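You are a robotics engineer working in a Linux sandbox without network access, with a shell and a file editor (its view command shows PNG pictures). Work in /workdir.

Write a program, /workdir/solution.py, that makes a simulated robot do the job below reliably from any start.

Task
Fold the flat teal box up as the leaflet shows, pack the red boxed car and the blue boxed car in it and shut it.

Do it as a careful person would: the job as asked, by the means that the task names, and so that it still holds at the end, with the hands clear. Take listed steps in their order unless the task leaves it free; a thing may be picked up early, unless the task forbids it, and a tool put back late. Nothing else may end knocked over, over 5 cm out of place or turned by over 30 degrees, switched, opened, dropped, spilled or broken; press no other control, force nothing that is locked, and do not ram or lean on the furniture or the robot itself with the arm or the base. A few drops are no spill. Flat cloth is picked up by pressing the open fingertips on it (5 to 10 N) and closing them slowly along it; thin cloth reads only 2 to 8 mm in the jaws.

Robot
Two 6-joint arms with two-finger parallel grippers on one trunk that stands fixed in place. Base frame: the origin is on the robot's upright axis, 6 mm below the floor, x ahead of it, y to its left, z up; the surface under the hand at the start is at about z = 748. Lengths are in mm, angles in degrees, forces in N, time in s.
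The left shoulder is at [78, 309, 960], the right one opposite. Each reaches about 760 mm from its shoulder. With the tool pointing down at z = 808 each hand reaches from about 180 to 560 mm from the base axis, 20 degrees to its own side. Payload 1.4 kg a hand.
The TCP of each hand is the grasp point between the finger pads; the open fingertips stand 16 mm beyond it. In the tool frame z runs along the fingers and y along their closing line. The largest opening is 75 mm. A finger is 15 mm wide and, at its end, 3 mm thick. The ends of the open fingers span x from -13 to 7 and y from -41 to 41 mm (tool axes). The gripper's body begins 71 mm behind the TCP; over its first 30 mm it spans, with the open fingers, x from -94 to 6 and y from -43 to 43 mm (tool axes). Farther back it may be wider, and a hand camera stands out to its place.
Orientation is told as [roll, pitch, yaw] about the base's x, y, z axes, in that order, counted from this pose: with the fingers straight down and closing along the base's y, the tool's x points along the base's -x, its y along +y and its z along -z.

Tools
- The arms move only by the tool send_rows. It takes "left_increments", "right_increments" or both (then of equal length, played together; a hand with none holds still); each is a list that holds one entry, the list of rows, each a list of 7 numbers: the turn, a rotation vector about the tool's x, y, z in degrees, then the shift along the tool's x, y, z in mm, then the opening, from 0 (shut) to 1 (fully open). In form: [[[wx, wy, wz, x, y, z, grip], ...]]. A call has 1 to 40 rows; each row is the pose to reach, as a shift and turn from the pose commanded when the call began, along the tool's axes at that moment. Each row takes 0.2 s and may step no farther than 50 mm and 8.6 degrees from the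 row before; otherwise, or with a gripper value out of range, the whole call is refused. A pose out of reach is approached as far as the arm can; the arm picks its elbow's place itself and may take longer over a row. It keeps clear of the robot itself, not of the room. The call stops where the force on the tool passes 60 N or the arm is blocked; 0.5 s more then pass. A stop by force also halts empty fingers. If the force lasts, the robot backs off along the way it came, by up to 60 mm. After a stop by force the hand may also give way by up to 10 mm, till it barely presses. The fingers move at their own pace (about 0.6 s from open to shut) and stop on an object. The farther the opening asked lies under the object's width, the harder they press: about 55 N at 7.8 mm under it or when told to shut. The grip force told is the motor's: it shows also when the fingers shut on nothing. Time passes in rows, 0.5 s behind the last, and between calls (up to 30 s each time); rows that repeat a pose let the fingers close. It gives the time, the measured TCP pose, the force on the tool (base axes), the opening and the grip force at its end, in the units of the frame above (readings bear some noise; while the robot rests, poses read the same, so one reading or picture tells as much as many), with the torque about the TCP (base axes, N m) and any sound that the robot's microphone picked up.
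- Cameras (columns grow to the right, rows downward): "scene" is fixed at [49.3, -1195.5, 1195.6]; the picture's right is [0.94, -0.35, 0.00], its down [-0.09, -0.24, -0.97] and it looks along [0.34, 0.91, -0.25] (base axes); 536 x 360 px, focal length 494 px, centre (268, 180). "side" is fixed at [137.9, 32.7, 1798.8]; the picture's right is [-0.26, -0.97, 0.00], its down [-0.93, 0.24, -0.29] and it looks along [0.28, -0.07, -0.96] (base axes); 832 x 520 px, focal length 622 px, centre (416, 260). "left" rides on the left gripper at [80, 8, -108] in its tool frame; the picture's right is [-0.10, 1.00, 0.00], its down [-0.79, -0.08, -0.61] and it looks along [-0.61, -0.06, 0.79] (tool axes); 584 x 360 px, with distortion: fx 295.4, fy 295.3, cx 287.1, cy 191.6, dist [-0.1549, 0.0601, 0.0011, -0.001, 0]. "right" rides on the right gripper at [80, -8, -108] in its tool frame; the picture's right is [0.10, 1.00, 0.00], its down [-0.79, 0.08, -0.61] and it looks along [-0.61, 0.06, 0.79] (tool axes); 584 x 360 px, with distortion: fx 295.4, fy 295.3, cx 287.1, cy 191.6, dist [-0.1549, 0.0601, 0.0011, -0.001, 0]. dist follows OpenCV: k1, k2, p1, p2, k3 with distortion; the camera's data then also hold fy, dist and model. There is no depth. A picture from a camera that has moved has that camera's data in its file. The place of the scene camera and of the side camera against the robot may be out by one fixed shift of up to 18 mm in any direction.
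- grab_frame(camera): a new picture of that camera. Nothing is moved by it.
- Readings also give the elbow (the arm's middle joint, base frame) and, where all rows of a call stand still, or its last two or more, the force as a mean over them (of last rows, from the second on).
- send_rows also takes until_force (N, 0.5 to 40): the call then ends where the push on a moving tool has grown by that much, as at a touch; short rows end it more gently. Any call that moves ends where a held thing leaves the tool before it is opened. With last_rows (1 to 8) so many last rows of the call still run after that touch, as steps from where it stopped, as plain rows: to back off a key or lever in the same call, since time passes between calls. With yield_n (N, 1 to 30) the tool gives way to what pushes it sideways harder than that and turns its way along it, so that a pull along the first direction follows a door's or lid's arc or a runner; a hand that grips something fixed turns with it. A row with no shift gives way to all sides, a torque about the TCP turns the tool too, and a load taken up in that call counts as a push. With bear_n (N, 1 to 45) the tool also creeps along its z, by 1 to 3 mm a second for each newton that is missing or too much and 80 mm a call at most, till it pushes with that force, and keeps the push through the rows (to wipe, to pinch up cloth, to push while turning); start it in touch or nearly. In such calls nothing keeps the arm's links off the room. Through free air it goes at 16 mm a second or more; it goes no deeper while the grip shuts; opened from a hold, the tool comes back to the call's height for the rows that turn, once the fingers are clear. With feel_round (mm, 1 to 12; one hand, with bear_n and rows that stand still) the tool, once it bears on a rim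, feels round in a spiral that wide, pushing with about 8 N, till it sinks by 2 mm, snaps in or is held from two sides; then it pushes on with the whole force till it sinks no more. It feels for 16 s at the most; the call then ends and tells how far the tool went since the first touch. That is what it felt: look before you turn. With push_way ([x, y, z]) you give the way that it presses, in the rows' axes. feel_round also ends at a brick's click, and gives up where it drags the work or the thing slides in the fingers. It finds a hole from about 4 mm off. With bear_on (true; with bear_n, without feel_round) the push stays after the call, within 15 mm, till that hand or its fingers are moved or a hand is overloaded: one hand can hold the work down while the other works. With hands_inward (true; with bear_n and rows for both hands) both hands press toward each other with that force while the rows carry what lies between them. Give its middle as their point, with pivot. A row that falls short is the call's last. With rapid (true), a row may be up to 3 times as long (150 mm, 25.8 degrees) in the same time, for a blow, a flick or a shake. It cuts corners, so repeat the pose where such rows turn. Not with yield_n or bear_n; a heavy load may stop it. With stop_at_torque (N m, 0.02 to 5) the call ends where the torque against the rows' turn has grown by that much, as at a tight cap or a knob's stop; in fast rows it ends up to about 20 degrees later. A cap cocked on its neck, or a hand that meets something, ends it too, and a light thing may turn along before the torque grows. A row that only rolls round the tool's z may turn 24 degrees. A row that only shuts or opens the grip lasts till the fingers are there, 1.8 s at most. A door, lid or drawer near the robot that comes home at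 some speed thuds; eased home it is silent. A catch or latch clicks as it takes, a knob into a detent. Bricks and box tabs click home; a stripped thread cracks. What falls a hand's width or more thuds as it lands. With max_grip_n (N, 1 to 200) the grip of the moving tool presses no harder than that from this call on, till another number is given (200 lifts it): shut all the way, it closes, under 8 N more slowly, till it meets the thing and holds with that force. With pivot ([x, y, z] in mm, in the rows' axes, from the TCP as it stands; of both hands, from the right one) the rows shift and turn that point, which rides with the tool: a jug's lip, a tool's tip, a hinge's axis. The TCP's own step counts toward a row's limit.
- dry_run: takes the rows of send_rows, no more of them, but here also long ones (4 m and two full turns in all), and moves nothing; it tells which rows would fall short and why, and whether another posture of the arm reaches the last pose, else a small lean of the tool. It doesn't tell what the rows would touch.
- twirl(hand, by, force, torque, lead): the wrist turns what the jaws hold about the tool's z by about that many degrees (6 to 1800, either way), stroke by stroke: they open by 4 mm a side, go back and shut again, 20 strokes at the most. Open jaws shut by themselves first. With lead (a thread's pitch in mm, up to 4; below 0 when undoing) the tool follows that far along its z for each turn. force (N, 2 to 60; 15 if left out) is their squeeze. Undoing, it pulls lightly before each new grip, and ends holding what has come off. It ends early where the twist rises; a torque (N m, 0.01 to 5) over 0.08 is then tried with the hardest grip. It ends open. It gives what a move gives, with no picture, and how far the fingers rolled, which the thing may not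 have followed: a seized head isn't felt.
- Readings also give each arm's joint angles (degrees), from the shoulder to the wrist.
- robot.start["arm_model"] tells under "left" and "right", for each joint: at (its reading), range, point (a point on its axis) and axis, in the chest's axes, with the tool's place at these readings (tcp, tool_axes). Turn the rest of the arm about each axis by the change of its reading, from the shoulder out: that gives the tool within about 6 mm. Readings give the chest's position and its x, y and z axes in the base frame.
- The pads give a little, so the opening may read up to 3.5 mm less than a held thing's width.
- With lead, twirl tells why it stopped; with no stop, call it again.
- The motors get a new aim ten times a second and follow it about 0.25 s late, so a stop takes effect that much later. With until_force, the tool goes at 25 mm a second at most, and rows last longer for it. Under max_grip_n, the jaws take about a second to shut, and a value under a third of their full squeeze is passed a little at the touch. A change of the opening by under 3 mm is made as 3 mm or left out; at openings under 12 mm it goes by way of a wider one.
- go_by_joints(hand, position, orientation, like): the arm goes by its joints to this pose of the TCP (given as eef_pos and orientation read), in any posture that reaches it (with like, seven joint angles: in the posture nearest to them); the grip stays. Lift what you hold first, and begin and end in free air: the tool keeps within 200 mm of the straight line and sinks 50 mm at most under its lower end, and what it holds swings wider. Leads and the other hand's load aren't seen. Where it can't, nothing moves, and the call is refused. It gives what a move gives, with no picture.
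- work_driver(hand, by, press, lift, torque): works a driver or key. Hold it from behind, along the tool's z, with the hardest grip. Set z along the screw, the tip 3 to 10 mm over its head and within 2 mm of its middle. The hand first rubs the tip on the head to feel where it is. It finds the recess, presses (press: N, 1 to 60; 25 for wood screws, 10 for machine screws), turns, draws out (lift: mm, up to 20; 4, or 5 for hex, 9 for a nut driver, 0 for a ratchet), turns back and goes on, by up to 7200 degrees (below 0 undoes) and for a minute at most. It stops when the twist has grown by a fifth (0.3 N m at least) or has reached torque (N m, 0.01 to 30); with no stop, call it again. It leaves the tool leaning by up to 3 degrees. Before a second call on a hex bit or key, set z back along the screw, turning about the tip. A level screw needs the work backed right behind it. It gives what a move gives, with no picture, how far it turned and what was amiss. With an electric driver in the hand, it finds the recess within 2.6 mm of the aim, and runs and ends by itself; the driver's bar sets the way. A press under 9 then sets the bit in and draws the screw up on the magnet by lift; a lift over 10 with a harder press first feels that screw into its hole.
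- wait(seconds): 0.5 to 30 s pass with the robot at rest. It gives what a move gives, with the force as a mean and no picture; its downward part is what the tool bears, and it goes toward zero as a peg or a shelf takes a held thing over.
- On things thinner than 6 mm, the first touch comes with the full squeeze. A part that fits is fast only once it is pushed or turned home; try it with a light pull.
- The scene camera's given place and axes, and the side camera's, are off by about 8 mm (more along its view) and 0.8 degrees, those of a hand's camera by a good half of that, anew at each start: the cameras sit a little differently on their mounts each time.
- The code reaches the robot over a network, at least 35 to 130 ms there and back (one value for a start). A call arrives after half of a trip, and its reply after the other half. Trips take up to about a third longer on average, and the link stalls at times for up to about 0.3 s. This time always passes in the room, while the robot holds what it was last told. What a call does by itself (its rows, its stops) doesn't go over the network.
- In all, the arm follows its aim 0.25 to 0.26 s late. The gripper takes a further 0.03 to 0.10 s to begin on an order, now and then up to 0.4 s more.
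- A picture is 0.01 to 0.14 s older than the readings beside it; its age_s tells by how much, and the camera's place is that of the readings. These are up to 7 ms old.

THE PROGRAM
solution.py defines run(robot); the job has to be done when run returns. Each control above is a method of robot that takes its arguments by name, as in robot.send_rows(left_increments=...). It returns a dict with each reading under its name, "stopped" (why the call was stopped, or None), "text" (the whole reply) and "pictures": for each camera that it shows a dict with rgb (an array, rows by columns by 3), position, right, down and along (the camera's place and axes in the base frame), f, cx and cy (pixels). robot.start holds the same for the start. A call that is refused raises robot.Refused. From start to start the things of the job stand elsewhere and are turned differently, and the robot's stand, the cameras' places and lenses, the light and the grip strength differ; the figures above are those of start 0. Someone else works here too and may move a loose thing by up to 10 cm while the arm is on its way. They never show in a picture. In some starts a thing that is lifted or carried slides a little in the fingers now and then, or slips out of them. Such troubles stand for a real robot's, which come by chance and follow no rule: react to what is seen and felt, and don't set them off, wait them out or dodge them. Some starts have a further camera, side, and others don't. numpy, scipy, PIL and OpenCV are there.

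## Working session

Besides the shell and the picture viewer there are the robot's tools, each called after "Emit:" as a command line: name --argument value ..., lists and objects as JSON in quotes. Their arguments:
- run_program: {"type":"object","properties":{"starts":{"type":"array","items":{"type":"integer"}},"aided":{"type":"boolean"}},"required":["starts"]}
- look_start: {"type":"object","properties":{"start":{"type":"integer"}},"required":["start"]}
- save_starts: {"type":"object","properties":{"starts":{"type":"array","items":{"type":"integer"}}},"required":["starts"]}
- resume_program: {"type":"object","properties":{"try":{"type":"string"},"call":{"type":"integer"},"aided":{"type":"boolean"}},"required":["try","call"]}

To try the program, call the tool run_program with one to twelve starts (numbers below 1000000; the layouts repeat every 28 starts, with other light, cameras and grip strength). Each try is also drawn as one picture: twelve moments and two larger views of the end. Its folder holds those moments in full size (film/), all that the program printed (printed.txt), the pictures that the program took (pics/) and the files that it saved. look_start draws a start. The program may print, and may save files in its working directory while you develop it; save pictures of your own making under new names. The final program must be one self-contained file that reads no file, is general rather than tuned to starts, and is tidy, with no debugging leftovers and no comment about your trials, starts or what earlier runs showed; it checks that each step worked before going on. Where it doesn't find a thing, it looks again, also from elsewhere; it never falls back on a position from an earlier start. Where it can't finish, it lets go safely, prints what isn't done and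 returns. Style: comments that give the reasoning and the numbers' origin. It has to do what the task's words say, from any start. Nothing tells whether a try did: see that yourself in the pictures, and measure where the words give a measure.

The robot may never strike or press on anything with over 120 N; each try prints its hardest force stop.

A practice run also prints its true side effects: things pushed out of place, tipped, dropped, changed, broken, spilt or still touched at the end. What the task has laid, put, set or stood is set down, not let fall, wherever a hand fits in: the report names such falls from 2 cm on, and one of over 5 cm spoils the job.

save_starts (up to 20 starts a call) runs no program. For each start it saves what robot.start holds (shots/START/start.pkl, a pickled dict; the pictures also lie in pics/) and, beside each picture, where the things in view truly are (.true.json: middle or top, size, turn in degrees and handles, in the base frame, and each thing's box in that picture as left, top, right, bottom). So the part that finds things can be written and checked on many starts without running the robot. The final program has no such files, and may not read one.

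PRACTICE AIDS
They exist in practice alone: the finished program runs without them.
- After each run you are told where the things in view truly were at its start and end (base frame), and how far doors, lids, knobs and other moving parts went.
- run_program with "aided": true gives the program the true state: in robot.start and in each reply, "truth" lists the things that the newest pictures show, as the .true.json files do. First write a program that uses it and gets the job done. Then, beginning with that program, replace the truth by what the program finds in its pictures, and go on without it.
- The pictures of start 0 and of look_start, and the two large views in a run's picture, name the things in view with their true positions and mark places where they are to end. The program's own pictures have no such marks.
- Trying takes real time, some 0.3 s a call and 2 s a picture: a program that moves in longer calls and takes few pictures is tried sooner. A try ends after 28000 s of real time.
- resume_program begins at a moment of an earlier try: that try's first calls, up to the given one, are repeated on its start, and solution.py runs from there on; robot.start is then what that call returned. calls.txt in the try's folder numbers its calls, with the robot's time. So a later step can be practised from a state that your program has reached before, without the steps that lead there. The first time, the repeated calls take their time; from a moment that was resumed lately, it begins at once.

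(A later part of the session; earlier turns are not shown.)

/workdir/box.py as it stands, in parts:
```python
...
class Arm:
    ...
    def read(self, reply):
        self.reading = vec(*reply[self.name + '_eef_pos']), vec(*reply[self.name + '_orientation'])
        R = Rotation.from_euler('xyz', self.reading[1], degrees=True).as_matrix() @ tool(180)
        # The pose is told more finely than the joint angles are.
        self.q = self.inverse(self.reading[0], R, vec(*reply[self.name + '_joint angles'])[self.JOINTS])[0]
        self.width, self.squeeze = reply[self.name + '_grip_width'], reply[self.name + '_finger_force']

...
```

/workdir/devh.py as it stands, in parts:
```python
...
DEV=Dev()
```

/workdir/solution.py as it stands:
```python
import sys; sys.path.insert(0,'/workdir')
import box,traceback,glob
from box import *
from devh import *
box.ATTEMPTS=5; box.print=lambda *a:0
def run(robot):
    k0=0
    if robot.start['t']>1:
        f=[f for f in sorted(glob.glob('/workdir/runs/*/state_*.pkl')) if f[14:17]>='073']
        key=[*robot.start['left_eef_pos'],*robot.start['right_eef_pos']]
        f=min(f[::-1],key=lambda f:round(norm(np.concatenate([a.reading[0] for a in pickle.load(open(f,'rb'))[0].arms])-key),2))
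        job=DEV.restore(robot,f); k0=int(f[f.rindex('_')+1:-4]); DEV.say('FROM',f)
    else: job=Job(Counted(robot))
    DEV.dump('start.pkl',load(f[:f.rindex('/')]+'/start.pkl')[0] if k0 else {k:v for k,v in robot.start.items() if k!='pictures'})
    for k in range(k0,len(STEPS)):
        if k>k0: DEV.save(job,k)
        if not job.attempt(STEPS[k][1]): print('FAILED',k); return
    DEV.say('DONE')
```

```bash
cd /workdir && sed -n 1500,1960p final.py
```

```text
        level = -2.7                        # at this tilt the outer finger is down on the table
        hard, light = np.interp(start, (6, 24), PRESS), PRESS[1]
        inward, grip = self.bites[0] if start < 15 else BITES[0]

        def rise(a):
            """The panel's angle to the line between the fingertips."""
            return np.degrees(np.arcsin(min(0.97, sin(start) + inside / panel.length * sin(a - level))))

        def span(a):
            return inside * cos(a) + panel.length * cos(rise(a)) + CARD / 2 * sin(rise(a))

        def pose(a, gap, force=0, bite=0, shove=0, height=0):
            return arm.at(hinge - panel.out * inside + Z * height, turn(panel.axis * a) @ R, gap,
                          -panel.out, -(Z + panel.out * shove) * force, max(gap - bite, 0))

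        def lifting(a):
            # A tilted wrist gives way so far that the full press would count as blocked.
            return pose(a, span(a) - 1, np.interp(a, (9, 30), (hard, light)), 11,
                        np.interp(rise(a), (25, 45), (inward, 0)))

        wide, near = min(OPEN, span(level) + 12), span(level)
        arm.go(pose(level - 1, wide, height=13), step=15, rest=1)
        arm.trim()
        # A shove lets the table's friction take over part of the bite from the inner finger.
        arm.go(pose(level - 1, wide), pose(level - 1, wide, 4), pose(level, wide, hard, 0, inward / 2),
               pose(level, near, hard, 13, inward / 2), step=6, rest=4, grip=grip * hard)
        self.worked(name, tilt + rise(tilt))
        arm.go(pose(level, near, hard, 13, inward), *map(lifting, sweep(level, 20, 3.3)))
        arm.go(*map(lifting, sweep(20, tilt, 3.3)), rest=1, grip=0.46 * light)
        if rise(tilt) > 60:
            # The outer finger pushes on the panel's edge at first, later with its tip on the face.
            gap = min(inside * cos(tilt) + panel.length * cos(peak - tilt) + CARD / 2 if peak < tilt + 90 else OPEN,
                      (inside * sin(peak) + CARD / 2) / sin(peak - tilt))
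            self.worked(name, peak)
            arm.go(*(pose(tilt, g, light, 4) for g in sweep(arm.width, gap, 4)), rest=2, grip=18)
        wide = np.clip(arm.width + 18, 58, OPEN)
        arm.go(*(pose(tilt, arm.width + t * (wide - arm.width), light * (1 - t)) for t in sweep(0, 1, 0.13)),
               pose(tilt - 12, wide, height=22), pose(tilt - 20, wide, height=50), step=15)

    def overbend_left_wall(self):
        """No hand is free for the left wall while the front is rolled, so it
        has to stand upright by itself: press it nearly flat."""
        arm, peak = self.left, 160

        def push(angle, share=1, down=0):
            point, normal = Shape({'left wall': angle}).spot('left wall', 34, 0, -1.5)
            # Past 133 degrees the ears scrape on their neighbours.
            force = normal * np.interp(angle, (65, 133, 140, 150, 160), (0, 4.5, 9, 15, 16)) * share - Z * down
            return point, tool(180, np.interp(angle, (30, 120, 170), (45, 28, 15)), 90), 0, None, force

        for _ in range(3):
            first = min(45, self.angles['left wall'] - 20)
            point, R = push(first)[:2]
            self.hover(arm, point + Z * 65, R, 0)
            if self.angles['left wall'] > 80:
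                return
            self.hold_down(self.right, 0, -25)
            arm.go(*(arm.at(*push(angle)) for angle in np.r_[first, sweep(first, peak, 5.1)]), step=12, rest=1)
            for down in range(2, 13, 2):
                if arm.tip()[2] < 17.5:
                    break
                arm.go(arm.at(*push(peak, 1, down)), rest=1)
            self.worked('left wall', peak)
            for name in ('left front ear', 'left back ear'):
                self.angles[name] = -35
                self.loose[name] = self.unsure[name] = (-60, 5)
            point, R = push(60)[:2]
            arm.go(*(arm.at(*push(angle, 0.5)) for angle in range(peak, 59, -8)), arm.at(point + Z * 65, R), step=12)
            self.lift_off(self.right)
        raise Trouble('the left wall does not stay upright')

    def fold_ear(self, arm, name, enough, helper=None):
        """Push an ear round with the side of the shut fingers."""
        side, stroke = name.split()[0], np.array(EAR_STROKES[name])
        wall, sign, peak = side + ' wall', 1 if side == 'left' else -1, stroke[-1, 0]

        def push(angle, share=1, clear=0):
            camera, lean, toward, reach, height = (np.interp(angle, stroke[:, 0], row) for row in stroke.T[1:])
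            R = tool(camera, lean, toward)
            point, normal = Shape({wall: self.angles[wall], name: angle}).touch(
                name, reach, sign * (PANELS[wall].hinge + height), R)
            return point - normal * clear, R, 0, None, normal * share * (0.7 + max(angle, 0) / 140)

        for _ in range(4):
            point, R = push(min(self.angles[name], 70), 0, 9)[:2]
            self.hover(arm, point + Z * 55, R, 0)
            if self.angles[name] > enough:
                return
            if helper:
                self.hold_down(helper, 25, 15)
            first = self.angles[name]
            point, R = push(first, 0, 9)[:2]
            arm.go(arm.at(point + Z * 45, R), arm.at(point, R), step=12)
            self.worked(name, peak)
            arm.go(*(arm.at(*push(angle)) for angle in sweep(first, peak, 8)), rest=2)
            free = self.angles[name] - 18
            point, R = push(free)[:2]
            arm.go(*(arm.at(*push(angle, 0)) for angle in sweep(peak, free, 10)), arm.at(point + Z * 55, R), step=15)
            if helper:
                self.lift_off(helper)
                self.park(helper)
            peak = min(peak + 6, 174)
        raise Trouble(f'the {name} does not stay folded')

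    def raise_front_wall(self):
        """Tip the tray, get a finger under the front and lift it.  The right
        hand keeps its wall leaning out until the front wall has the ears."""
        left, right = self.arms
        self.hover(left, vec(-178, ROLL_LINE, 65), rolling_tool(25), 0)
        right.go(right.at(*wall_hold(80)), right.at(*tipped(wall_hold(80), 69, 15)), step=6, swing=3, rest=1)
        left.go(*(left.at((u, ROLL_LINE, z), rolling_tool(pitch))
                  for u, z, pitch in ((-170, 35, 30), (-162, 17, 36), (-139, 16, 36))), step=10, rest=1)
        right.go(right.at(*wall_hold(80), force=-Z * 2), step=4, swing=2, rest=1)
        self.worked('front wall', 85)
        poses, top, inner = [], self.angles['wall top'], self.angles['inner wall']
        for angle, pitch in ((25, 36), (45, 34), (70, 28)):
            point, normal = on_inner_wall((angle, top + 3, inner + 2), 25)
            poses.append(left.at(point, rolling_tool(pitch), force=normal * 2))
        left.go(*poses, step=6, rest=1)
        right.go(right.at(*wall_hold(94), force=-Z * 5), swing=3, rest=1)
        self.angles.update({'right wall': 92, 'wall top': top + 6, 'inner wall': inner + 6,
                            'left front ear': 84, 'right front ear': 88})
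        # The right wrist yields to its wall's spring, which shifts the box by this much.
        left.frame = Frame(left.frame.to_base((5, 3, 0)), left.frame.yaw - 2)
        self.frame = self.on_table(*left.frame.origin[:2], left.frame.yaw)

    def gather_front_wall(self):
        """Push up a front that was curled before and has sunk back."""
        left, right = self.arms
        self.hover(left, vec(-165, ROLL_LINE, 90), rolling_tool(25), 50)
        left.go(*(left.at((u, ROLL_LINE, 26), rolling_tool(pitch), 50, -U, U * push)
                  for u, pitch, push in ((-170, 30, 0), (-130, 42, 0), (-88, 48, 1))), step=7, rest=1)
        right.go(right.at(*wall_hold(94), force=-Z * 5), swing=3, rest=1)

    def bend_wall_top(self):
        """Push the upright front over, along an arc about its top crease.
        Returns the force that this takes."""
        left, right = self.arms
        holds, force = [(right, right.aim)], 2.5
        for top, inner, pitch in BENDS:
            point = on_inner_wall((90, top, inner))[0]
            way = on_inner_wall((90, top - 8, inner))[1]    # the card trails, and the finger must not slide down it
            force = left.shove(point, way, rolling_tool(pitch), force, 10, 46, U, holds)
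            expect(force > 1 and norm((left.tip(U) - point)[::2]) < 13, 'the front wall does not bend over')
            self.worked('wall top', top)
            self.curled = top > 50
        return force

    def roll_inner_wall(self):
        """Bend the top over, then take both walls between the fingers and
        draw the inner one down."""
        arm = self.left
        if self.curled:
            self.gather_front_wall()
            force, draws = 2, DRAWS
        else:
            self.raise_front_wall()
            force, draws = self.bend_wall_top(), DRAWS[3:]
        self.worked('inner wall', 122)
        # With the rear finger held against the front wall, the other cannot slide off.
        for top, inner, pitch in draws:
            point, normal = on_inner_wall((90, top, inner))
            gap = (point[0] + 70.5) / cos(pitch) - 1
            arm.go(arm.at(point, rolling_tool(pitch), gap, U, normal * force + U * 3 - Z * 2 * (top > 80)),
                   step=5, rest=1)
        # The tabs are longer than the wall is high and wedge against the floor.
        # Rocking the hand back while it squeezes lifts the inner wall over that.
        for _ in range(4):
            arm.go(arm.at((gap / 2 - 71, ROLL_LINE, 21), rolling_tool(-10), gap, force=-Z * 4), swing=3, rest=1)
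            arm.go(*(arm.at((-65, ROLL_LINE, 21), rolling_tool(pitch), force=U * 2 - Z * 4) for pitch in (-10, 4, 0)),
                   step=4, swing=2, rest=2)
            gap = arm.width + 5
            if arm.width < 10:
                break
        expect(6 < arm.width < 11, 'the inner wall does not lie against the front wall')

    @staticmethod
    def press_front(arm, v, camera):
        """Press on the front's top.  The sloping backs of the fingers lie across it, so they can't miss."""
        R, spot = tool(camera, 44, camera - 180), vec(-66.5, v, 43) + heading(camera) * 10.5
        arm.go(arm.at(spot + Z * 35, R), arm.at(spot + Z * 14, R), rest=1)
        arm.go(arm.at(spot, R), arm.at(spot, R, force=-Z * 28), step=6, rest=2)
        arm.go(arm.at(spot, R), arm.at(spot + Z * 16, R), arm.at(spot + Z * 45 - heading(camera) * 25, R))

    def lock_tabs(self):
        """With the tabs over their slots, a press on the wall's top drives them in."""
        left, right = self.arms
        self.unpinch(right, wall_hold(92))
        right.frame = self.frame
        R, spot, way = tool(180, 35, -16), vec(-77, -55, 43), U * 0.1 - Z
        right.go(right.at(spot + (20, -10, 30), R), right.at(spot + Z * 16, R), rest=2)
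        right.go(right.at(spot, R), right.at(spot, R, force=way * 6), step=6, rest=1)
        right.go(right.at(spot, R, force=way * 22), rest=1)
        # The pinch holds the inner wall up.  Pinched anew, it drags the tabs into the slots.
        for opening in (12.5, 0, 12.5, 0):
            left.jaws(opening, rest=2)
        left.go(left.at((-65, ROLL_LINE, 21), rolling_tool(0)))
        left.jaws(24, rest=1)
        right.go(right.at(spot + Z * 2, R), right.at(spot + Z * 16, R), right.at(spot + (25, -10, 45), R))
        left.go(left.at(FRONT_HOLD[0] - FRONT_HOLD[1][:, 2] * 65, FRONT_HOLD[1], 24), step=20)
        self.park(left)
        for v in (-10, 25, -35):
            self.press_front(right, v, 180)
            if self.link.clicks > 1:
                break
        right.go(right.at((130, -130, 130), tool(240, 10, 0), OPEN))
        expect(self.link.clicks > 1, 'the tabs did not click home')
        for name in ROLL + SIDE_WALLS + ('left front ear', 'right front ear'):
            self.angles[name] = 90
            self.loose.pop(name, None)
            self.unsure.pop(name, None)


# ------------------------------------------------------------------ the lid

def on_lid(back, lid, reach):
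    return Shape({'back wall': back, 'lid': lid}).spot('lid', reach, 0, -2.2)


def on_flap(lid, flap):
    return Shape({'back wall': 90, 'lid': lid, 'flap': flap}).spot('flap', 19, 0, -2.2)[0]


def lid_tool(u, lean):
    """Jaws along u, the wrist leaning away from the tray.  Far out it also
    leans toward the robot, which keeps it off the leaflets."""
    return turn(V * lean) @ tool(270, np.interp(u, (90, 200), (0, 24)), 270)


LID_TOOL, FLAP_TOOL = lid_tool(0, 33), tool(270, 22, 130)
STOP_TOOL = tool(330, 38, 152)              # against the front wall, leaning clear of the flap's arc
BACK_FACE = 71.5                            # u of a fingertip against the upright back wall
CREASE_MOMENT = 120                         # N mm that bend a long crease


class Job(Folder):
    def push_lid(self, back, lid, reach, lean, share=1.0, gap=0, extra=NOTHING):
        point, normal = on_lid(back, lid, reach)
        return self.right.at(point, lid_tool(point[0], lean), gap, -U if gap else None,
                             normal * share * CREASE_MOMENT / reach + extra)

    def raise_back_wall(self):
        """Tip the tray, get a finger under the lid and push it up.  The back
        wall sinks again to about 35 degrees, which leaves the tray open."""
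        left, right = self.arms
        self.hover(right, vec(262, 0, 75), tool(270, 20, 0), 0)
        left.go(left.at(*tipped(FRONT_HOLD, -70.5, 14)), swing=3, rest=1)
        right.go(right.at((255, 0, 25), lid_tool(255, 36)), right.at((215, 0, 15), lid_tool(215, 42)), step=10, rest=1)
        left.go(left.at(*FRONT_HOLD, force=-Z * 6), swing=3, rest=1)
        self.worked('back wall', 76)
        right.go(*(self.push_lid(back, 8, reach, lean, 0.8)
                   for back, reach, lean in ((25, 105, 42), (45, 95, 42), (70, 85, 32), (92, 75, 20))), step=10, rest=2)
        right.go(*(self.push_lid(back, 0, reach, lean, 0)
                   for back, reach, lean in ((80, 85, 28), (60, 105, 38), (36, 125, 38), (34, 155, 22))),
                 right.at((270, -20, 160), tool(270, 15, 0)), step=15)

    def stand_lid_up(self):
        """Raise the back wall by the lid.  Returns how far from the lid's crease the finger ends."""
        right, back = self.right, min(self.angles['back wall'], 38)
        self.worked('back wall', 90)
        if self.angles['lid'] > 20:
            # A lid that was bent before is pushed low, or its wings would come down on the back ears.
            right.go(*(right.at((u, 0, z), LID_TOOL, 55, -U, -U * push) for u, z, push in
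                       ((175, 95, 0), (125, 56, 0), (85, 56, 1), (55, 56, 2.2), (32, 68, 1.5))), step=8, rest=1)
            return 52
        right.go(self.push_lid(back - 7, 0, 150, 30, 0, 40), self.push_lid(back - 6, 0, 115, 40, 0, 40), step=15)
        right.go(self.push_lid(65, 0, 112, 34, 1, 72), self.push_lid(91, 8, 105, 25, 1, 72), step=8, rest=1)
        for down in (3, 4.5, 6, 7.5, 9):    # N that slide the finger down the lid
            right.go(self.push_lid(91, 10, 52, 28, 1, 72, -Z * down), step=8, rest=1)
            reach = norm((right.tip(-U) - on_lid(90, 0, 0)[0])[::2])
            if reach < 57:
                break
        right.go(*(self.push_lid(91, lid, reach, 33, 1, 72, -Z * 1.5 * (lid < 35)) for lid in range(20, 63, 7)), step=8)
        return reach

    def lower_lid(self):
        """Push the lid close to its crease, so that this bends and not the back
        wall's.  The left fingers keep the box from sliding away."""
        left, right = self.arms
        self.hover(left, vec(-100, 0, 80), FLAP_TOOL, 0)
        self.hover(right, vec(280, -30, 170), tool(270, 15, 0), 72)
        left.go(*(left.at((u, 0, z), STOP_TOOL) for u, z in ((-90, 55), (-87, 23), (-76, 23))), step=10)
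        reach = self.stand_lid_up()
        self.worked('lid', 68)
        point, normal = on_lid(90, 68, reach)
        extra = normal * (right.shove(point, normal, LID_TOOL, 2.2, 6, 72, -U) - 2.2)
        expect(abs((point - right.tip(-U)) @ normal) < 6, 'the lid does not come down as it should')
        # The other finger goes behind the back wall and takes up the push on the flap.
        gap = (BACK_FACE - point[0]) / cos(33) - 1
        right.go(self.push_lid(90, 68, reach, 33, 1, gap, extra), rest=2)
        left.go(left.at((-98, 0, 32), STOP_TOOL), left.at((-104, 0, 80), FLAP_TOOL), step=15, rest=2)
        return reach, gap, extra

    def tuck_flap(self, reach, gap, extra):
        """Hold the flap past square while both hands lower it behind the front wall."""
        left, right = self.arms
        self.angles.update({'back wall': 90, 'lid': 64})
        self.unsure = {'lid': (45, 80)}
        self.look(left)
        start, first, force = self.angles['back wall'] + self.angles['lid'] - 90, self.angles['flap'], 4
        left.go(left.at(on_flap(start, first - 25), FLAP_TOOL), step=15, rest=1)
        self.worked('lid', 85)
        # The lid's and the flap's angle, and the shares of their pushes.
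        for lid, flap, down, share in ((start, first, 1, 0), (start, first + 15, 0.65, 0.8), (start, 108, 0.55, 1),
                                       (max(start, 66), 108, 0.6, 1), (73, 106, 0.9, 1), (79, 103, 1.3, 1),
                                       (85, 103, 1.9, 0.9)):
            guide = min(lid, 79)            # the left finger stops over the front wall
            push = force * share * vec(sin(guide), 0, -cos(guide)) - Z * (70 < lid < 80)
            counter = extra - U * force * share * 0.6
            self.link.move({left: [left.at(on_flap(guide, flap), FLAP_TOOL, force=push)],
                            right: [self.push_lid(90, lid + 68 - start, reach, 33, down, gap, counter)]},
                           step=4, rest=2)
            if flap > 100:                  # the distance between the hands tells the flap's angle
                lag = on_flap(guide, flap)[0] - left.tip()[0] + right.tip(U)[0] - BACK_FACE
                force = np.clip(force + lag / 5, 2, 10)
        self.link.move({left: [left.at(on_flap(79, 103) - U * 8, FLAP_TOOL)],
                        right: [self.push_lid(90, 88, reach, 33, 1.65, gap, extra)]}, step=4, rest=1)
        left.go(left.at((-100, 0, 70), FLAP_TOOL))

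    def shut(self):
        right, reach = self.right, 52
        if self.angles['lid'] < 75:
            reach, gap, extra = self.lower_lid()
            self.tuck_flap(reach, gap, extra)
        else:                               # the flap is in, but not all the way
            self.hover(right, vec(70, 0, 130), tool(270, 20, 0), 70)
            right.go(self.push_lid(90, 60, reach, 25, 0, 70), step=10)
        right.go(*(self.push_lid(90, 91, reach, 25, share, 70) for share in (1.8, 2.4)), step=4, rest=2)
        right.go(self.push_lid(90, 91, reach, 25, 0, 70), self.push_lid(90, 40, reach, 25, 0, 70),
                 right.at((150, 0, 170), tool(270, 20, 0), OPEN), step=8)
        self.park(*self.arms)
        self.check_shut()

    def check_shut(self):
        """After time to spring open, the lid still hides the cars and lies level."""
        self.link.wait(5)
        views = [self.view_from(self.left, (*self.frame.origin[:2], 115, 10, 115, 300))]
        self.park(self.left)
        expect(all(find_car(views, colour, self.frame.origin, 50).score < CAR_SCORE for colour in self.cars),
               'the lid has sprung open')
        self.angles.update({'back wall': 88, 'lid': 93, 'flap': 86})
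        self.loose, self.unsure = {}, {}
        view = self.hover(self.right, vec(-25, -35, 105), tool(270, 18, 270))
        self.park(self.right)
        # Seen from the side, a lid that stands proud shows above the far wall.
        above = self.right.frame.to_base(np.linspace((-55, 72, 52.5), (-30, 72, 52.5), 12))
        expect(view.lookup(view.teal, view.pixels(above)).mean() < 0, 'the lid is not all the way down')

    def lay_out(self):
        for colour in WAITING:
            self.put_aside(colour)
        # A side wall is the handle by which the box is moved, so one is raised where the blank lies.
        for _ in range(5):
            walls = [name for name in SIDE_WALLS if self.stance(name, (0, 10))]
            if max(map(self.angles.get, SIDE_WALLS)) > 48:
                break
            if walls:
                self.raise_side_wall(max(walls, key=self.angles.get))
            else:
                self.drag(360, np.copysign(40, self.frame.origin[1]))
        self.bring(FOR_SIDES)
        for colour in WAITING:
            self.put_aside(colour)

    def fold_sides(self):
        for name in SIDE_WALLS:
            if self.angles[name] < 55:
                self.bring(FOR_SIDES)
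                if not self.stance(name):   # it lies just between the ranges of the two arms
                    self.bring(tuple(FOR_SIDES + 10 * U - 40 * PANELS[name].out))
                self.raise_side_wall(name)
        self.bring(FOR_SIDES)
        self.overbend_left_wall()

    def fold_first_ear(self):
        self.fold_ear(self.right, 'right front ear', 62, helper=self.left)

    def fold_front(self):
        left, right = self.arms
        self.hover(right, vec(40, -100, 90), wall_hold(75)[1])
        start = self.angles['right wall']
        self.hold_at(right, wall_hold(start), FOR_FRONT)
        right.go(*(right.at(*wall_hold(angle), force=-Z * 8) for angle in sweep(start, 82, 8)), swing=4, rest=2)
        self.angles['right wall'] = 82
        if self.angles['front wall'] < 25:
            self.fold_ear(left, 'left front ear', 60)
        self.roll_inner_wall()
        self.lock_tabs()

    def fold_back_ears(self):
        self.hold_at(self.left, FRONT_HOLD, FOR_BACK)
        self.fold_ear(self.right, 'right back ear', 84)
        self.fold_ear(self.right, 'left back ear', 84)

    def fold_wings(self):
        for name, place, R, along, peak, enough, tilt in (('right wing', FOR_WING, tool(0), 190, 174, 88, 29),
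                                                          ('left wing', FOR_BACK, tool(0), 190, 174, 88, 38),
                                                          ('flap', FOR_BACK, tool(270), 0, 122, 54, 38)):
            if self.angles[name] > enough and name not in self.unsure:
                continue
            self.hold_at(self.left, FRONT_HOLD, place)
            expect(any(self.crease(self.right, name, along, R, peak, enough, tilt) for _ in range(STROKES)),
                   f'the {name} does not stay up')

    def fold_back_wall(self):
        if self.angles['back wall'] < 28:
            self.hold_at(self.left, FRONT_HOLD, FOR_BACK)
            self.raise_back_wall()
            self.carry(self.left, FRONT_HOLD, FOR_LID)
            self.unpinch(self.left, FRONT_HOLD)
        self.hover(self.left, vec(-60, 25, 95), tool(200, 10, 135))
        expect(self.angles['back wall'] > 28, 'the back wall does not stay up')
        self.press_front(self.left, 0, 330)             # as the box's handle, it may have worked its way up

    def pack_cars(self):
        right = self.right
        self.pack('red')
        self.park(self.left)
        self.park(right)
        self.pack('blue')
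        views = [self.hover(right, vec(10, -5, 95), tool(0, 8, 0))]
        for colour in WAITING:
            self.cars[colour] = find_car(views, colour, right.frame.origin + Z * CARD, 45)
        expect(all(map(self.is_packed, WAITING)), 'not both cars are in the box')
        right.go(right.at((30, -31, 170), tool(-20, 8, 0), OPEN), right.at((200, -31, 185), tool(270), OPEN))

    def attempt(self, step):
        """Do a step.  After any trouble let go, see how things stand, and take it up again."""
        slack = 1.8
        for count in range(ATTEMPTS):
            try:
                if count and self.cars:
                    self.find_box()
                    if self.place:
                        self.bring(self.place, slack)
                step(self)
                return True
            except Trouble as trouble:
                print(trouble)
                slack = 0.6 if 'reach' in str(trouble) else 1.8 if count < 2 else 1
                self.let_go()
        return False


ATTEMPTS = 8
STEPS = (('find the box and the cars', Job.survey), ('lay out the work', Job.lay_out),
         ('fold the side walls', Job.fold_sides), ('fold the front ears', Job.fold_first_ear),
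         ('roll and lock the front wall', Job.fold_front), ('fold the back ears', Job.fold_back_ears),
         ("fold the lid's wings and flap", Job.fold_wings), ('fold the back wall', Job.fold_back_wall),
         ('pack the cars', Job.pack_cars), ('shut the box', Job.shut))


def run(robot):
    job = Job(robot)
    for k, (_, step) in enumerate(STEPS):
        if not job.attempt(step):
            print('Not done:', ', '.join(what for what, _ in STEPS[k:]))
            return
    print('The box is folded, packed and shut.')
```

```bash
cd /workdir && cp -r src src_bak_119 && cat build.py
```

```text
import glob,sys
src=''.join(open(f).read() for f in sorted(glob.glob('/workdir/src/*.py'))).rstrip()+'\n'
open('/workdir/box.py','w').write(src.replace('import re\n','import re; from devh import DEV\n',1))
open('/workdir/final.py','w').write(''.join(l for l in src.splitlines(True) if not l.rstrip().endswith('#dev')))
```

```bash
cd /workdir && cat > build.py <<'E'
import glob,sys
src='\n\n\n'.join(open(f).read().strip('\n') for f in sorted(glob.glob('/workdir/src/*.py'))).rstrip()+'\n'
open('/workdir/box.py','w').write(src.replace('import re\n','import re; from devh import DEV\n',1))
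open('/workdir/final.py','w').write(''.join(l for l in src.splitlines(True) if not l.rstrip().endswith('#dev')))
E
python build.py && python - <<'E'
import re,ast
s=open('/workdir/final.py').read()
print('long',[i+1 for i,l in enumerate(s.splitlines()) if len(l)>120])
print('DEV' in s, '\n\n\n\n' in s, re.findall(r'open\(|pickle|truth|imwrite',s))
t=ast.parse(s)
names=[n.name for n in ast.walk(t) if isinstance(n,(ast.FunctionDef,ast.ClassDef))]+[x.id for n in t.body if isinstance(n,ast.Assign) for tt in n.targets for x in ast.walk(tt) if isinstance(x,ast.Name)]
print([n for n in names if len(re.findall(r'\b'+n+r'\b',s))<2])
for f in ast.walk(t):
    if isinstance(f,ast.FunctionDef):
        st={x.id for x in ast.walk(f) if isinstance(x,ast.Name) and isinstance(x.ctx,ast.Store)}|{a.arg for a in f.args.args}
        ld={x.id for x in ast.walk(f) if isinstance(x,ast.Name) and isinstance(x.ctx,ast.Load)}
        u=st-ld-{'_'}
        if u: print(f.name,u)
E
cp final.py solution.py
```

```text
long []
False False []
['run']
between {'self'}
grasp {'self'}
carry_car {'self'}
lift_off {'self'}
```

Emit:
run_program --starts '[400,401,402,403,404,405,406,407,408,409,410,411]'

```text
start 400: the program ran to its end; ended at 863 s after 511 calls; force stops 0; side effects: none; picture: runs/119_start400/film.png
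truly, at the start (base frame, mm): flat teal box middle [438.0, 54.0, 739.0], turned -74.0 degrees; boxed car middle [377.0, 239.0, 753.0], turned 134.0 degrees; flat teal box inside top [440.0, 55.0, 741.0], turned -74.0 degrees; boxed car middle [518.0, -223.0, 753.0], turned -34.0 degrees; flat teal box right front ear middle [376.0, -66.0, 739.0], turned to -0.0 degrees (shut 90.0, open 0.0); flat teal box inner wall middle [304.0, 15.0, 739.0], turned to 0.0 degrees (shut 90.0, open 0.0); flat teal box wall top middle [327.0, 22.0, 739.0], turned to -0.0 degrees (shut 90.0, open 0.0); flat teal box front wall middle [351.0, 29.0, 739.0], turned to -0.0 degrees (shut 90.0, open 0.0); flat teal box left front ear middle [322.0, 123.0, 739.0], turned to -0.0 degrees (shut 90.0, open 0.0); flat teal box right side middle [465.0, -40.0, 739.0], turned to 0.0 degrees (shut 90.0, open 0.0); flat teal box left side middle [411.0, 148.0, 739.0], turned to 0.0 degrees (shut 90.0, open 0.0); flat teal box left back ear middle [498.0, 173.0, 739.0], turned to 0.0 degrees (shut 90.0, open 0.0); flat teal box right back ear middle [552.0, -15.0, 739.0], turned to 0.0 degrees (shut 90.0, open 0.0); crank pulley middle [364.0, -321.0, 747.0], turned -95.0 degrees; flat teal box back wall middle [526.0, 79.0, 739.0], turned to -0.0 degrees (shut 90.0, open 0.0); intake manifold middle [473.0, -330.0, 750.0], turned -95.0 degrees
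truly, at the end (base frame, mm): flat teal box middle [331.0, 62.0, 739.0], turned -156.0 degrees; boxed car middle [498.0, 215.0, 753.0], turned 179.0 degrees; flat teal box inside top [331.0, 60.0, 741.0], turned -156.0 degrees; boxed car middle [254.0, -243.0, 754.0], turned 95.0 degrees; flat teal box wall top middle [303.0, 122.0, 783.0], turned to 74.8 degrees (shut 90.0, open 0.0); crank pulley middle [364.0, -321.0, 747.0], turned -95.0 degrees; flat teal box left front ear middle [349.0, 143.0, 761.0], turned to 89.6 degrees (shut 90.0, open 0.0); flat teal box front wall middle [302.0, 125.0, 761.0], turned to 89.6 degrees (shut 90.0, open 0.0); flat teal box inner wall middle [305.0, 119.0, 763.0], turned to 104.0 degrees (shut 90.0, open 0.0); flat teal box right lid wing middle [324.0, -137.0, 740.0], turned to 1.4 degrees (shut 90.0, open 0.0); carburetor middle [352.0, -401.0, 750.0], turned -95.0 degrees; flat teal box lid flap middle [437.0, -172.0, 739.0], turned to 0.0 degrees (shut 90.0, open 0.0); battery cover middle [375.0, 440.0, 750.0], turned -95.0 degrees; flat teal box left side middle [401.0, 94.0, 761.0], turned to 88.8 degrees (shut 90.0, open 0.0); intake manifold middle [473.0, -330.0, 750.0], turned -95.0 degrees; flat teal box lid middle [403.0, -99.0, 739.0], turned to 0.0 degrees (shut 90.0, open 0.0)
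truly, parts that move: flat teal box right front ear turns from 90 (shut) to 0 (open) degrees: -0 at the start, -0 to 147.2 on the way, 89.6 at the end; flat teal box inner wall turns from 90 (shut) to 0 (open) degrees: 0 at the start, 0 to 118 on the way, 104 at the end; flat teal box wall top turns from 90 (shut) to 0 (open) degrees: -0 at the start, -0 to 85.7 on the way, 74.8 at the end; flat teal box front wall turns from 90 (shut) to 0 (open) degrees: -0 at the start, -0 to 90.7 on the way, 89.6 at the end; flat teal box left front ear turns from 90 (shut) to 0 (open) degrees: -0 at the start, -74 to 143.2 on the way, 89.6 at the end; flat teal box right side turns from 90 (shut) to 0 (open) degrees: 0 at the start, 0 to 129.6 on the way, 88.7 at the end; flat teal box left side turns from 90 (shut) to 0 (open) degrees: 0 at the start, 0 to 159.5 on the way, 88.8 at the end; flat teal box left back ear turns from 90 (shut) to 0 (open) degrees: 0 at the start, -73.9 to 0.1 on the way, -36.5 at the end
the left wall is out of reach
the box does not look as it should
the box does not look as it should
the box does not look as it should
the box does not look as it should
the box does not look as it should
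the box does not look as it should
the box does not look as it should
the box does not look as it should
Not done: fold the back ears, fold the lid's wings and flap, fold the back wall, pack the cars, shut the box

start 401: the program ran to its end; ended at 937 s after 563 calls; force stops 0; side effects: none; picture: runs/119_start401/film.png
truly, at the start (base frame, mm): flat teal box middle [420.0, 21.0, 739.0], turned -75.0 degrees; boxed car middle [446.0, 237.0, 752.0], turned 171.0 degrees; flat teal box inside top [421.0, 22.0, 741.0], turned -75.0 degrees; boxed car middle [377.0, -180.0, 752.0], turned 25.0 degrees; square mast middle [419.0, 443.0, 830.0], turned -87.0 degrees; knurled top nut middle [262.0, 548.0, 750.0], turned -177.0 degrees; block battery middle [276.0, 474.0, 748.0], turned -87.0 degrees; flat teal box right front ear middle [356.0, -97.0, 739.0], turned to -0.0 degrees (shut 90.0, open 0.0); flat teal box wall top middle [308.0, -9.0, 739.0], turned to -0.0 degrees (shut 90.0, open 0.0); flat teal box inner wall middle [284.0, -15.0, 739.0], turned to 0.0 degrees (shut 90.0, open 0.0); flat teal box front wall middle [332.0, -2.0, 739.0], turned to -0.0 degrees (shut 90.0, open 0.0); start tree base middle [403.0, 612.0, 760.0], turned -87.0 degrees; battery cover middle [281.0, 394.0, 752.0], turned -87.0 degrees; white lamp pod middle [253.0, 638.0, 750.0], turned -87.0 degrees; flat teal box right side middle [445.0, -73.0, 739.0], turned to 0.0 degrees (shut 90.0, open 0.0); flat teal box left front ear middle [305.0, 92.0, 739.0], turned to -0.0 degrees (shut 90.0, open 0.0)
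truly, at the end (base frame, mm): flat teal box middle [334.0, 35.0, 739.0], turned -157.0 degrees; boxed car middle [361.0, 41.0, 755.0], turned 113.0 degrees; flat teal box inside top [334.0, 33.0, 741.0], turned -157.0 degrees; boxed car middle [308.0, 22.0, 755.0], turned 113.0 degrees; battery cover middle [281.0, 394.0, 752.0], turned -87.0 degrees; square mast middle [419.0, 443.0, 830.0], turned -87.0 degrees; crank pulley middle [377.0, -361.0, 747.0], turned -87.0 degrees; flat teal box wall top middle [308.0, 96.0, 783.0], turned to 88.8 degrees (shut 90.0, open 0.0); flat teal box left front ear middle [354.0, 115.0, 761.0], turned to 89.5 degrees (shut 90.0, open 0.0); flat teal box front wall middle [307.0, 99.0, 761.0], turned to 89.3 degrees (shut 90.0, open 0.0); flat teal box inner wall middle [310.0, 92.0, 761.0], turned to 90.2 degrees (shut 90.0, open 0.0); flat teal box lid flap middle [311.0, 88.0, 759.0], turned to 84.0 degrees (shut 90.0, open 0.0); flat teal box right front ear middle [263.0, 77.0, 761.0], turned to 89.5 degrees (shut 90.0, open 0.0); carburetor middle [377.0, -442.0, 751.0], turned -87.0 degrees; flat teal box right back ear middle [311.0, -46.0, 761.0], turned to 89.6 degrees (shut 90.0, open 0.0); intake manifold middle [487.0, -355.0, 750.0], turned -87.0 degrees
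truly, parts that move: flat teal box right front ear turns from 90 (shut) to 0 (open) degrees: -0 at the start, -2 to 147.2 on the way, 89.5 at the end; flat teal box wall top turns from 90 (shut) to 0 (open) degrees: -0 at the start, -0 to 89 on the way, 88.8 at the end; flat teal box inner wall turns from 90 (shut) to 0 (open) degrees: 0 at the start, 0 to 119.9 on the way, 90.2 at the end; flat teal box front wall turns from 90 (shut) to 0 (open) degrees: -0 at the start, -0 to 90.7 on the way, 89.3 at the end; flat teal box right side turns from 90 (shut) to 0 (open) degrees: 0 at the start, 0 to 135.3 on the way, 89.7 at the end; flat teal box left front ear turns from 90 (shut) to 0 (open) degrees: -0 at the start, -38.6 to 152.2 on the way, 89.5 at the end; flat teal box left side turns from 90 (shut) to 0 (open) degrees: 0 at the start, 0 to 149.6 on the way, 89.7 at the end; flat teal box left back ear turns from 90 (shut) to 0 (open) degrees: 0 at the start, -38.5 to 172 on the way, 89.5 at the end
stopped in row 9 (right hand): the held thing left the tool; the commanded pose is now the measured
stopped in row 9 (right hand): the held thing left the tool; the commanded pose is now the measured
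The box is folded, packed and shut.

start 402: the program ran to its end; ended at 933 s after 528 calls; force stops 0; side effects: none; picture: runs/119_start402/film.png
truly, at the start (base frame, mm): flat teal box middle [437.0, 51.0, 733.0], turned -69.0 degrees; boxed car middle [372.0, 260.0, 747.0], turned 45.0 degrees; flat teal box inside top [438.0, 51.0, 735.0], turned -69.0 degrees; boxed car middle [398.0, -154.0, 747.0], turned -94.0 degrees; carburetor middle [353.0, -407.0, 745.0], turned -91.0 degrees; battery cover middle [325.0, 434.0, 744.0], turned -91.0 degrees; block battery middle [326.0, 514.0, 742.0], turned -91.0 degrees; crank pulley middle [360.0, -327.0, 741.0], turned -91.0 degrees; knurled top nut middle [318.0, 589.0, 743.0], turned 179.0 degrees; square mast middle [465.0, 471.0, 814.0], turned -91.0 degrees; finned valve cover middle [463.0, -409.0, 741.0], turned -91.0 degrees; intake manifold middle [470.0, -329.0, 743.0], turned -91.0 degrees; white lamp pod middle [316.0, 679.0, 744.0], turned -91.0 degrees; start tree base middle [464.0, 641.0, 751.0], turned -91.0 degrees; model engine leaflet middle [639.0, -543.0, 865.0], turned -91.0 degrees; flat teal box right front ear middle [384.0, -74.0, 733.0], turned to -0.0 degrees (shut 90.0, open 0.0)
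truly, at the end (base frame, mm): flat teal box middle [334.0, 31.0, 733.0], turned -155.0 degrees; boxed car middle [361.0, 44.0, 750.0], turned -64.0 degrees; flat teal box inside top [335.0, 30.0, 735.0], turned -155.0 degrees; boxed car middle [313.0, 15.0, 750.0], turned -65.0 degrees; crank pulley middle [360.0, -327.0, 741.0], turned -91.0 degrees; flat teal box wall top middle [306.0, 91.0, 777.0], turned to 88.3 degrees (shut 90.0, open 0.0); carburetor middle [353.0, -407.0, 745.0], turned -91.0 degrees; flat teal box left front ear middle [351.0, 112.0, 755.0], turned to 89.5 degrees (shut 90.0, open 0.0); flat teal box front wall middle [304.0, 94.0, 755.0], turned to 89.3 degrees (shut 90.0, open 0.0); flat teal box inner wall middle [307.0, 88.0, 755.0], turned to 90.7 degrees (shut 90.0, open 0.0); intake manifold middle [470.0, -329.0, 743.0], turned -91.0 degrees; flat teal box lid flap middle [309.0, 84.0, 755.0], turned to 84.9 degrees (shut 90.0, open 0.0); battery cover middle [325.0, 434.0, 744.0], turned -91.0 degrees; flat teal box right front ear middle [261.0, 70.0, 755.0], turned to 89.5 degrees (shut 90.0, open 0.0); finned valve cover middle [463.0, -409.0, 741.0], turned -91.0 degrees; flat teal box right back ear middle [315.0, -51.0, 755.0], turned to 89.4 degrees (shut 90.0, open 0.0)
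truly, parts that move: flat teal box right front ear turns from 90 (shut) to 0 (open) degrees: -0 at the start, -1.9 to 148.4 on the way, 89.5 at the end; flat teal box left side turns from 90 (shut) to 0 (open) degrees: 0 at the start, 0 to 150.5 on the way, 89.5 at the end; flat teal box left front ear turns from 90 (shut) to 0 (open) degrees: -0 at the start, -40.2 to 151.9 on the way, 89.5 at the end; flat teal box left back ear turns from 90 (shut) to 0 (open) degrees: 0 at the start, -40.1 to 172 on the way, 89.4 at the end; flat teal box front wall turns from 90 (shut) to 0 (open) degrees: -0 at the start, -0 to 90.7 on the way, 89.3 at the end; flat teal box wall top turns from 90 (shut) to 0 (open) degrees: -0 at the start, -0 to 89.5 on the way, 88.3 at the end; flat teal box inner wall turns from 90 (shut) to 0 (open) degrees: 0 at the start, 0 to 120.4 on the way, 90.7 at the end; flat teal box back wall turns from 90 (shut) to 0 (open) degrees: -0 at the start, -0.7 to 90.6 on the way, 87.2 at the end
the blue car is not where it was
the left wall is out of reach
The box is folded, packed and shut.

start 403: the program ran to its end; ended at 960 s after 508 calls; force stops 0; side effects: none; picture: runs/119_start403/film.png
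truly, at the start (base frame, mm): flat teal box middle [431.0, 50.0, 746.0], turned -77.0 degrees; boxed car middle [522.0, 270.0, 759.0], turned 51.0 degrees; flat teal box inside top [433.0, 51.0, 748.0], turned -77.0 degrees; boxed car middle [559.0, -209.0, 760.0], turned 80.0 degrees; square mast middle [425.0, 480.0, 824.0], turned -85.0 degrees; block battery middle [282.0, 507.0, 755.0], turned -85.0 degrees; knurled top nut middle [266.0, 581.0, 756.0], turned -175.0 degrees; battery cover middle [289.0, 428.0, 757.0], turned -85.0 degrees; white lamp pod middle [254.0, 670.0, 757.0], turned -85.0 degrees; carburetor middle [409.0, -405.0, 758.0], turned -85.0 degrees; start tree base middle [405.0, 649.0, 764.0], turned -85.0 degrees; crank pulley middle [406.0, -325.0, 753.0], turned -85.0 degrees; finned valve cover middle [518.0, -395.0, 754.0], turned -85.0 degrees; start tree leaflet middle [603.0, 666.0, 878.0], turned -85.0 degrees; intake manifold middle [516.0, -315.0, 757.0], turned -85.0 degrees; flat teal box right front ear middle [362.0, -66.0, 746.0], turned to -0.0 degrees (shut 90.0, open 0.0)
truly, at the end (base frame, mm): flat teal box middle [334.0, 34.0, 746.0], turned -156.0 degrees; boxed car middle [360.0, 46.0, 762.0], turned -66.0 degrees; flat teal box inside top [334.0, 33.0, 748.0], turned -156.0 degrees; boxed car middle [312.0, 14.0, 762.0], turned -66.0 degrees; crank pulley middle [406.0, -325.0, 753.0], turned -85.0 degrees; flat teal box wall top middle [307.0, 95.0, 790.0], turned to 88.0 degrees (shut 90.0, open 0.0); flat teal box left front ear middle [352.0, 115.0, 768.0], turned to 89.5 degrees (shut 90.0, open 0.0); flat teal box front wall middle [305.0, 98.0, 768.0], turned to 89.3 degrees (shut 90.0, open 0.0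); flat teal box inner wall middle [308.0, 91.0, 768.0], turned to 91.0 degrees (shut 90.0, open 0.0); battery cover middle [289.0, 428.0, 757.0], turned -85.0 degrees; flat teal box lid flap middle [310.0, 87.0, 769.0], turned to 85.3 degrees (shut 90.0, open 0.0); carburetor middle [409.0, -405.0, 758.0], turned -85.0 degrees; flat teal box right front ear middle [261.0, 74.0, 768.0], turned to 89.5 degrees (shut 90.0, open 0.0); square mast middle [425.0, 480.0, 824.0], turned -85.0 degrees; flat teal box left side middle [404.0, 66.0, 768.0], turned to 89.4 degrees (shut 90.0, open 0.0); flat teal box left lid wing middle [401.0, 59.0, 772.0], turned to 89.7 degrees (shut 90.0, open 0.0)
truly, parts that move: flat teal box right front ear turns from 90 (shut) to 0 (open) degrees: -0 at the start, -0 to 144 on the way, 89.5 at the end; flat teal box left front ear turns from 90 (shut) to 0 (open) degrees: -0 at the start, -42.2 to 148.8 on the way, 89.5 at the end; flat teal box left side turns from 90 (shut) to 0 (open) degrees: 0 at the start, 0 to 150.7 on the way, 89.4 at the end; flat teal box left back ear turns from 90 (shut) to 0 (open) degrees: 0 at the start, -42.2 to 172 on the way, 89.3 at the end; flat teal box front wall turns from 90 (shut) to 0 (open) degrees: -0 at the start, -1.7 to 90.7 on the way, 89.3 at the end; flat teal box wall top turns from 90 (shut) to 0 (open) degrees: -0 at the start, -0.6 to 89.3 on the way, 88 at the end; flat teal box inner wall turns from 90 (shut) to 0 (open) degrees: 0 at the start, -0.4 to 118.5 on the way, 91 at the end; flat teal box back wall turns from 90 (shut) to 0 (open) degrees: -0 at the start, -1 to 90.6 on the way, 87.2 at the end
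stopped in row 7 (left hand): the held thing left the tool; the commanded pose is now the measured
The box is folded, packed and shut.

start 404: the program ran to its end; ended at 975 s after 553 calls; force stops 0; side effects: none; picture: runs/119_start404/film.png
truly, at the start (base frame, mm): flat teal box middle [339.0, -14.0, 735.0], turned -123.0 degrees; boxed car middle [435.0, 141.0, 747.0], turned 158.0 degrees; flat teal box inside top [340.0, -15.0, 737.0], turned -123.0 degrees; boxed car middle [397.0, -258.0, 747.0], turned -84.0 degrees; flat teal box left front ear middle [314.0, 118.0, 735.0], turned to -0.0 degrees (shut 90.0, open 0.0); flat teal box right back ear middle [362.0, -145.0, 735.0], turned to 0.0 degrees (shut 90.0, open 0.0); flat teal box left side middle [392.0, 68.0, 735.0], turned to 0.0 degrees (shut 90.0, open 0.0); flat teal box front wall middle [263.0, 35.0, 735.0], turned to -0.0 degrees (shut 90.0, open 0.0); flat teal box right lid wing middle [442.0, -185.0, 735.0], turned to 0.0 degrees (shut 90.0, open 0.0); flat teal box wall top middle [242.0, 48.0, 735.0], turned to -0.0 degrees (shut 90.0, open 0.0); flat teal box inner wall middle [221.0, 62.0, 735.0], turned to 0.0 degrees (shut 90.0, open 0.0); flat teal box right side middle [286.0, -97.0, 735.0], turned to 0.0 degrees (shut 90.0, open 0.0); flat teal box left back ear middle [468.0, 20.0, 735.0], turned to 0.0 degrees (shut 90.0, open 0.0); flat teal box back wall middle [415.0, -63.0, 735.0], turned to -0.0 degrees (shut 90.0, open 0.0); flat teal box lid middle [487.0, -109.0, 735.0], turned to -0.0 degrees (shut 90.0, open 0.0); flat teal box right front ear middle [208.0, -47.0, 735.0], turned to -0.0 degrees (shut 90.0, open 0.0)
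truly, at the end (base frame, mm): flat teal box middle [335.0, 31.0, 735.0], turned -154.0 degrees; flat teal box inside top [335.0, 30.0, 737.0], turned -154.0 degrees; boxed car middle [311.0, 17.0, 750.0], turned -64.0 degrees; square mast middle [398.0, 371.0, 815.0], turned -92.0 degrees; battery cover middle [256.0, 337.0, 746.0], turned -92.0 degrees; flat teal box wall top middle [306.0, 91.0, 778.0], turned to 88.3 degrees (shut 90.0, open 0.0); flat teal box left front ear middle [351.0, 112.0, 757.0], turned to 89.5 degrees (shut 90.0, open 0.0); flat teal box front wall middle [305.0, 94.0, 757.0], turned to 89.3 degrees (shut 90.0, open 0.0); flat teal box inner wall middle [308.0, 87.0, 757.0], turned to 90.7 degrees (shut 90.0, open 0.0); block battery middle [260.0, 417.0, 744.0], turned -92.0 degrees; crank pulley middle [275.0, -425.0, 742.0], turned -92.0 degrees; flat teal box lid flap middle [310.0, 83.0, 756.0], turned to 84.5 degrees (shut 90.0, open 0.0); intake manifold middle [385.0, -429.0, 746.0], turned -92.0 degrees; flat teal box right front ear middle [262.0, 69.0, 757.0], turned to 89.5 degrees (shut 90.0, open 0.0); flat teal box right back ear middle [316.0, -51.0, 757.0], turned to 89.5 degrees (shut 90.0, open 0.0); flat teal box left side middle [404.0, 64.0, 757.0], turned to 89.6 degrees (shut 90.0, open 0.0)
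truly, parts that move: flat teal box left front ear turns from 90 (shut) to 0 (open) degrees: -0 at the start, -66.6 to 140.2 on the way, 89.5 at the end; flat teal box right back ear turns from 90 (shut) to 0 (open) degrees: 0 at the start, -1 to 172 on the way, 89.5 at the end; flat teal box left side turns from 90 (shut) to 0 (open) degrees: 0 at the start, 0 to 158 on the way, 89.6 at the end; flat teal box front wall turns from 90 (shut) to 0 (open) degrees: -0 at the start, -0 to 90.7 on the way, 89.3 at the end; flat teal box right lid wing turns from 90 (shut) to 0 (open) degrees: 0 at the start, 0 to 172 on the way, 90.4 at the end; flat teal box wall top turns from 90 (shut) to 0 (open) degrees: -0 at the start, -0 to 89.7 on the way, 88.3 at the end; flat teal box inner wall turns from 90 (shut) to 0 (open) degrees: 0 at the start, 0 to 119.7 on the way, 90.7 at the end; flat teal box right side turns from 90 (shut) to 0 (open) degrees: 0 at the start, 0 to 134.4 on the way, 89.6 at the end
stopped in row 9 (right hand): the held thing left the tool; the commanded pose is now the measured
The box is folded, packed and shut.

start 405: the program ran to its end; ended at 961 s after 554 calls; force stops 0; side effects: none; picture: runs/119_start405/film.png
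truly, at the start (base frame, mm): flat teal box middle [307.0, -11.0, 739.0], turned -65.0 degrees; boxed car middle [397.0, 241.0, 752.0], turned 119.0 degrees; flat teal box inside top [308.0, -10.0, 740.0], turned -65.0 degrees; boxed car middle [343.0, -238.0, 752.0], turned 57.0 degrees; flat teal box right side middle [349.0, -100.0, 739.0], turned to 0.0 degrees (shut 90.0, open 0.0); flat teal box right front ear middle [265.0, -139.0, 739.0], turned to -0.0 degrees (shut 90.0, open 0.0); square mast middle [399.0, 408.0, 817.0], turned -92.0 degrees; block battery middle [261.0, 453.0, 748.0], turned -92.0 degrees; flat teal box right back ear middle [430.0, -61.0, 739.0], turned to 0.0 degrees (shut 90.0, open 0.0); battery cover middle [258.0, 373.0, 750.0], turned -92.0 degrees; knurled top nut middle [254.0, 529.0, 748.0], turned 178.0 degrees; flat teal box front wall middle [225.0, -50.0, 739.0], turned to -0.0 degrees (shut 90.0, open 0.0); flat teal box wall top middle [202.0, -61.0, 739.0], turned to -0.0 degrees (shut 90.0, open 0.0); flat teal box back wall middle [389.0, 28.0, 739.0], turned to -0.0 degrees (shut 90.0, open 0.0); flat teal box inner wall middle [180.0, -71.0, 739.0], turned to 0.0 degrees (shut 90.0, open 0.0); white lamp pod middle [254.0, 619.0, 749.0], turned -92.0 degrees
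truly, at the end (base frame, mm): flat teal box middle [336.0, 31.0, 739.0], turned -154.0 degrees; boxed car middle [363.0, 38.0, 755.0], turned 116.0 degrees; flat teal box inside top [336.0, 30.0, 740.0], turned -154.0 degrees; boxed car middle [313.0, 16.0, 755.0], turned 115.0 degrees; square mast middle [399.0, 408.0, 817.0], turned -92.0 degrees; battery cover middle [258.0, 373.0, 750.0], turned -92.0 degrees; flat teal box wall top middle [307.0, 91.0, 782.0], turned to 89.4 degrees (shut 90.0, open 0.0); flat teal box left front ear middle [352.0, 112.0, 761.0], turned to 89.5 degrees (shut 90.0, open 0.0); intake manifold middle [387.0, -393.0, 749.0], turned -92.0 degrees; flat teal box front wall middle [305.0, 94.0, 761.0], turned to 89.3 degrees (shut 90.0, open 0.0); flat teal box inner wall middle [309.0, 87.0, 761.0], turned to 89.7 degrees (shut 90.0, open 0.0); flat teal box lid flap middle [311.0, 83.0, 761.0], turned to 85.0 degrees (shut 90.0, open 0.0); flat teal box right front ear middle [262.0, 69.0, 761.0], turned to 89.5 degrees (shut 90.0, open 0.0); block battery middle [261.0, 453.0, 748.0], turned -92.0 degrees; flat teal box right back ear middle [317.0, -51.0, 760.0], turned to 89.4 degrees (shut 90.0, open 0.0); flat teal box left side middle [405.0, 65.0, 761.0], turned to 89.6 degrees (shut 90.0, open 0.0)
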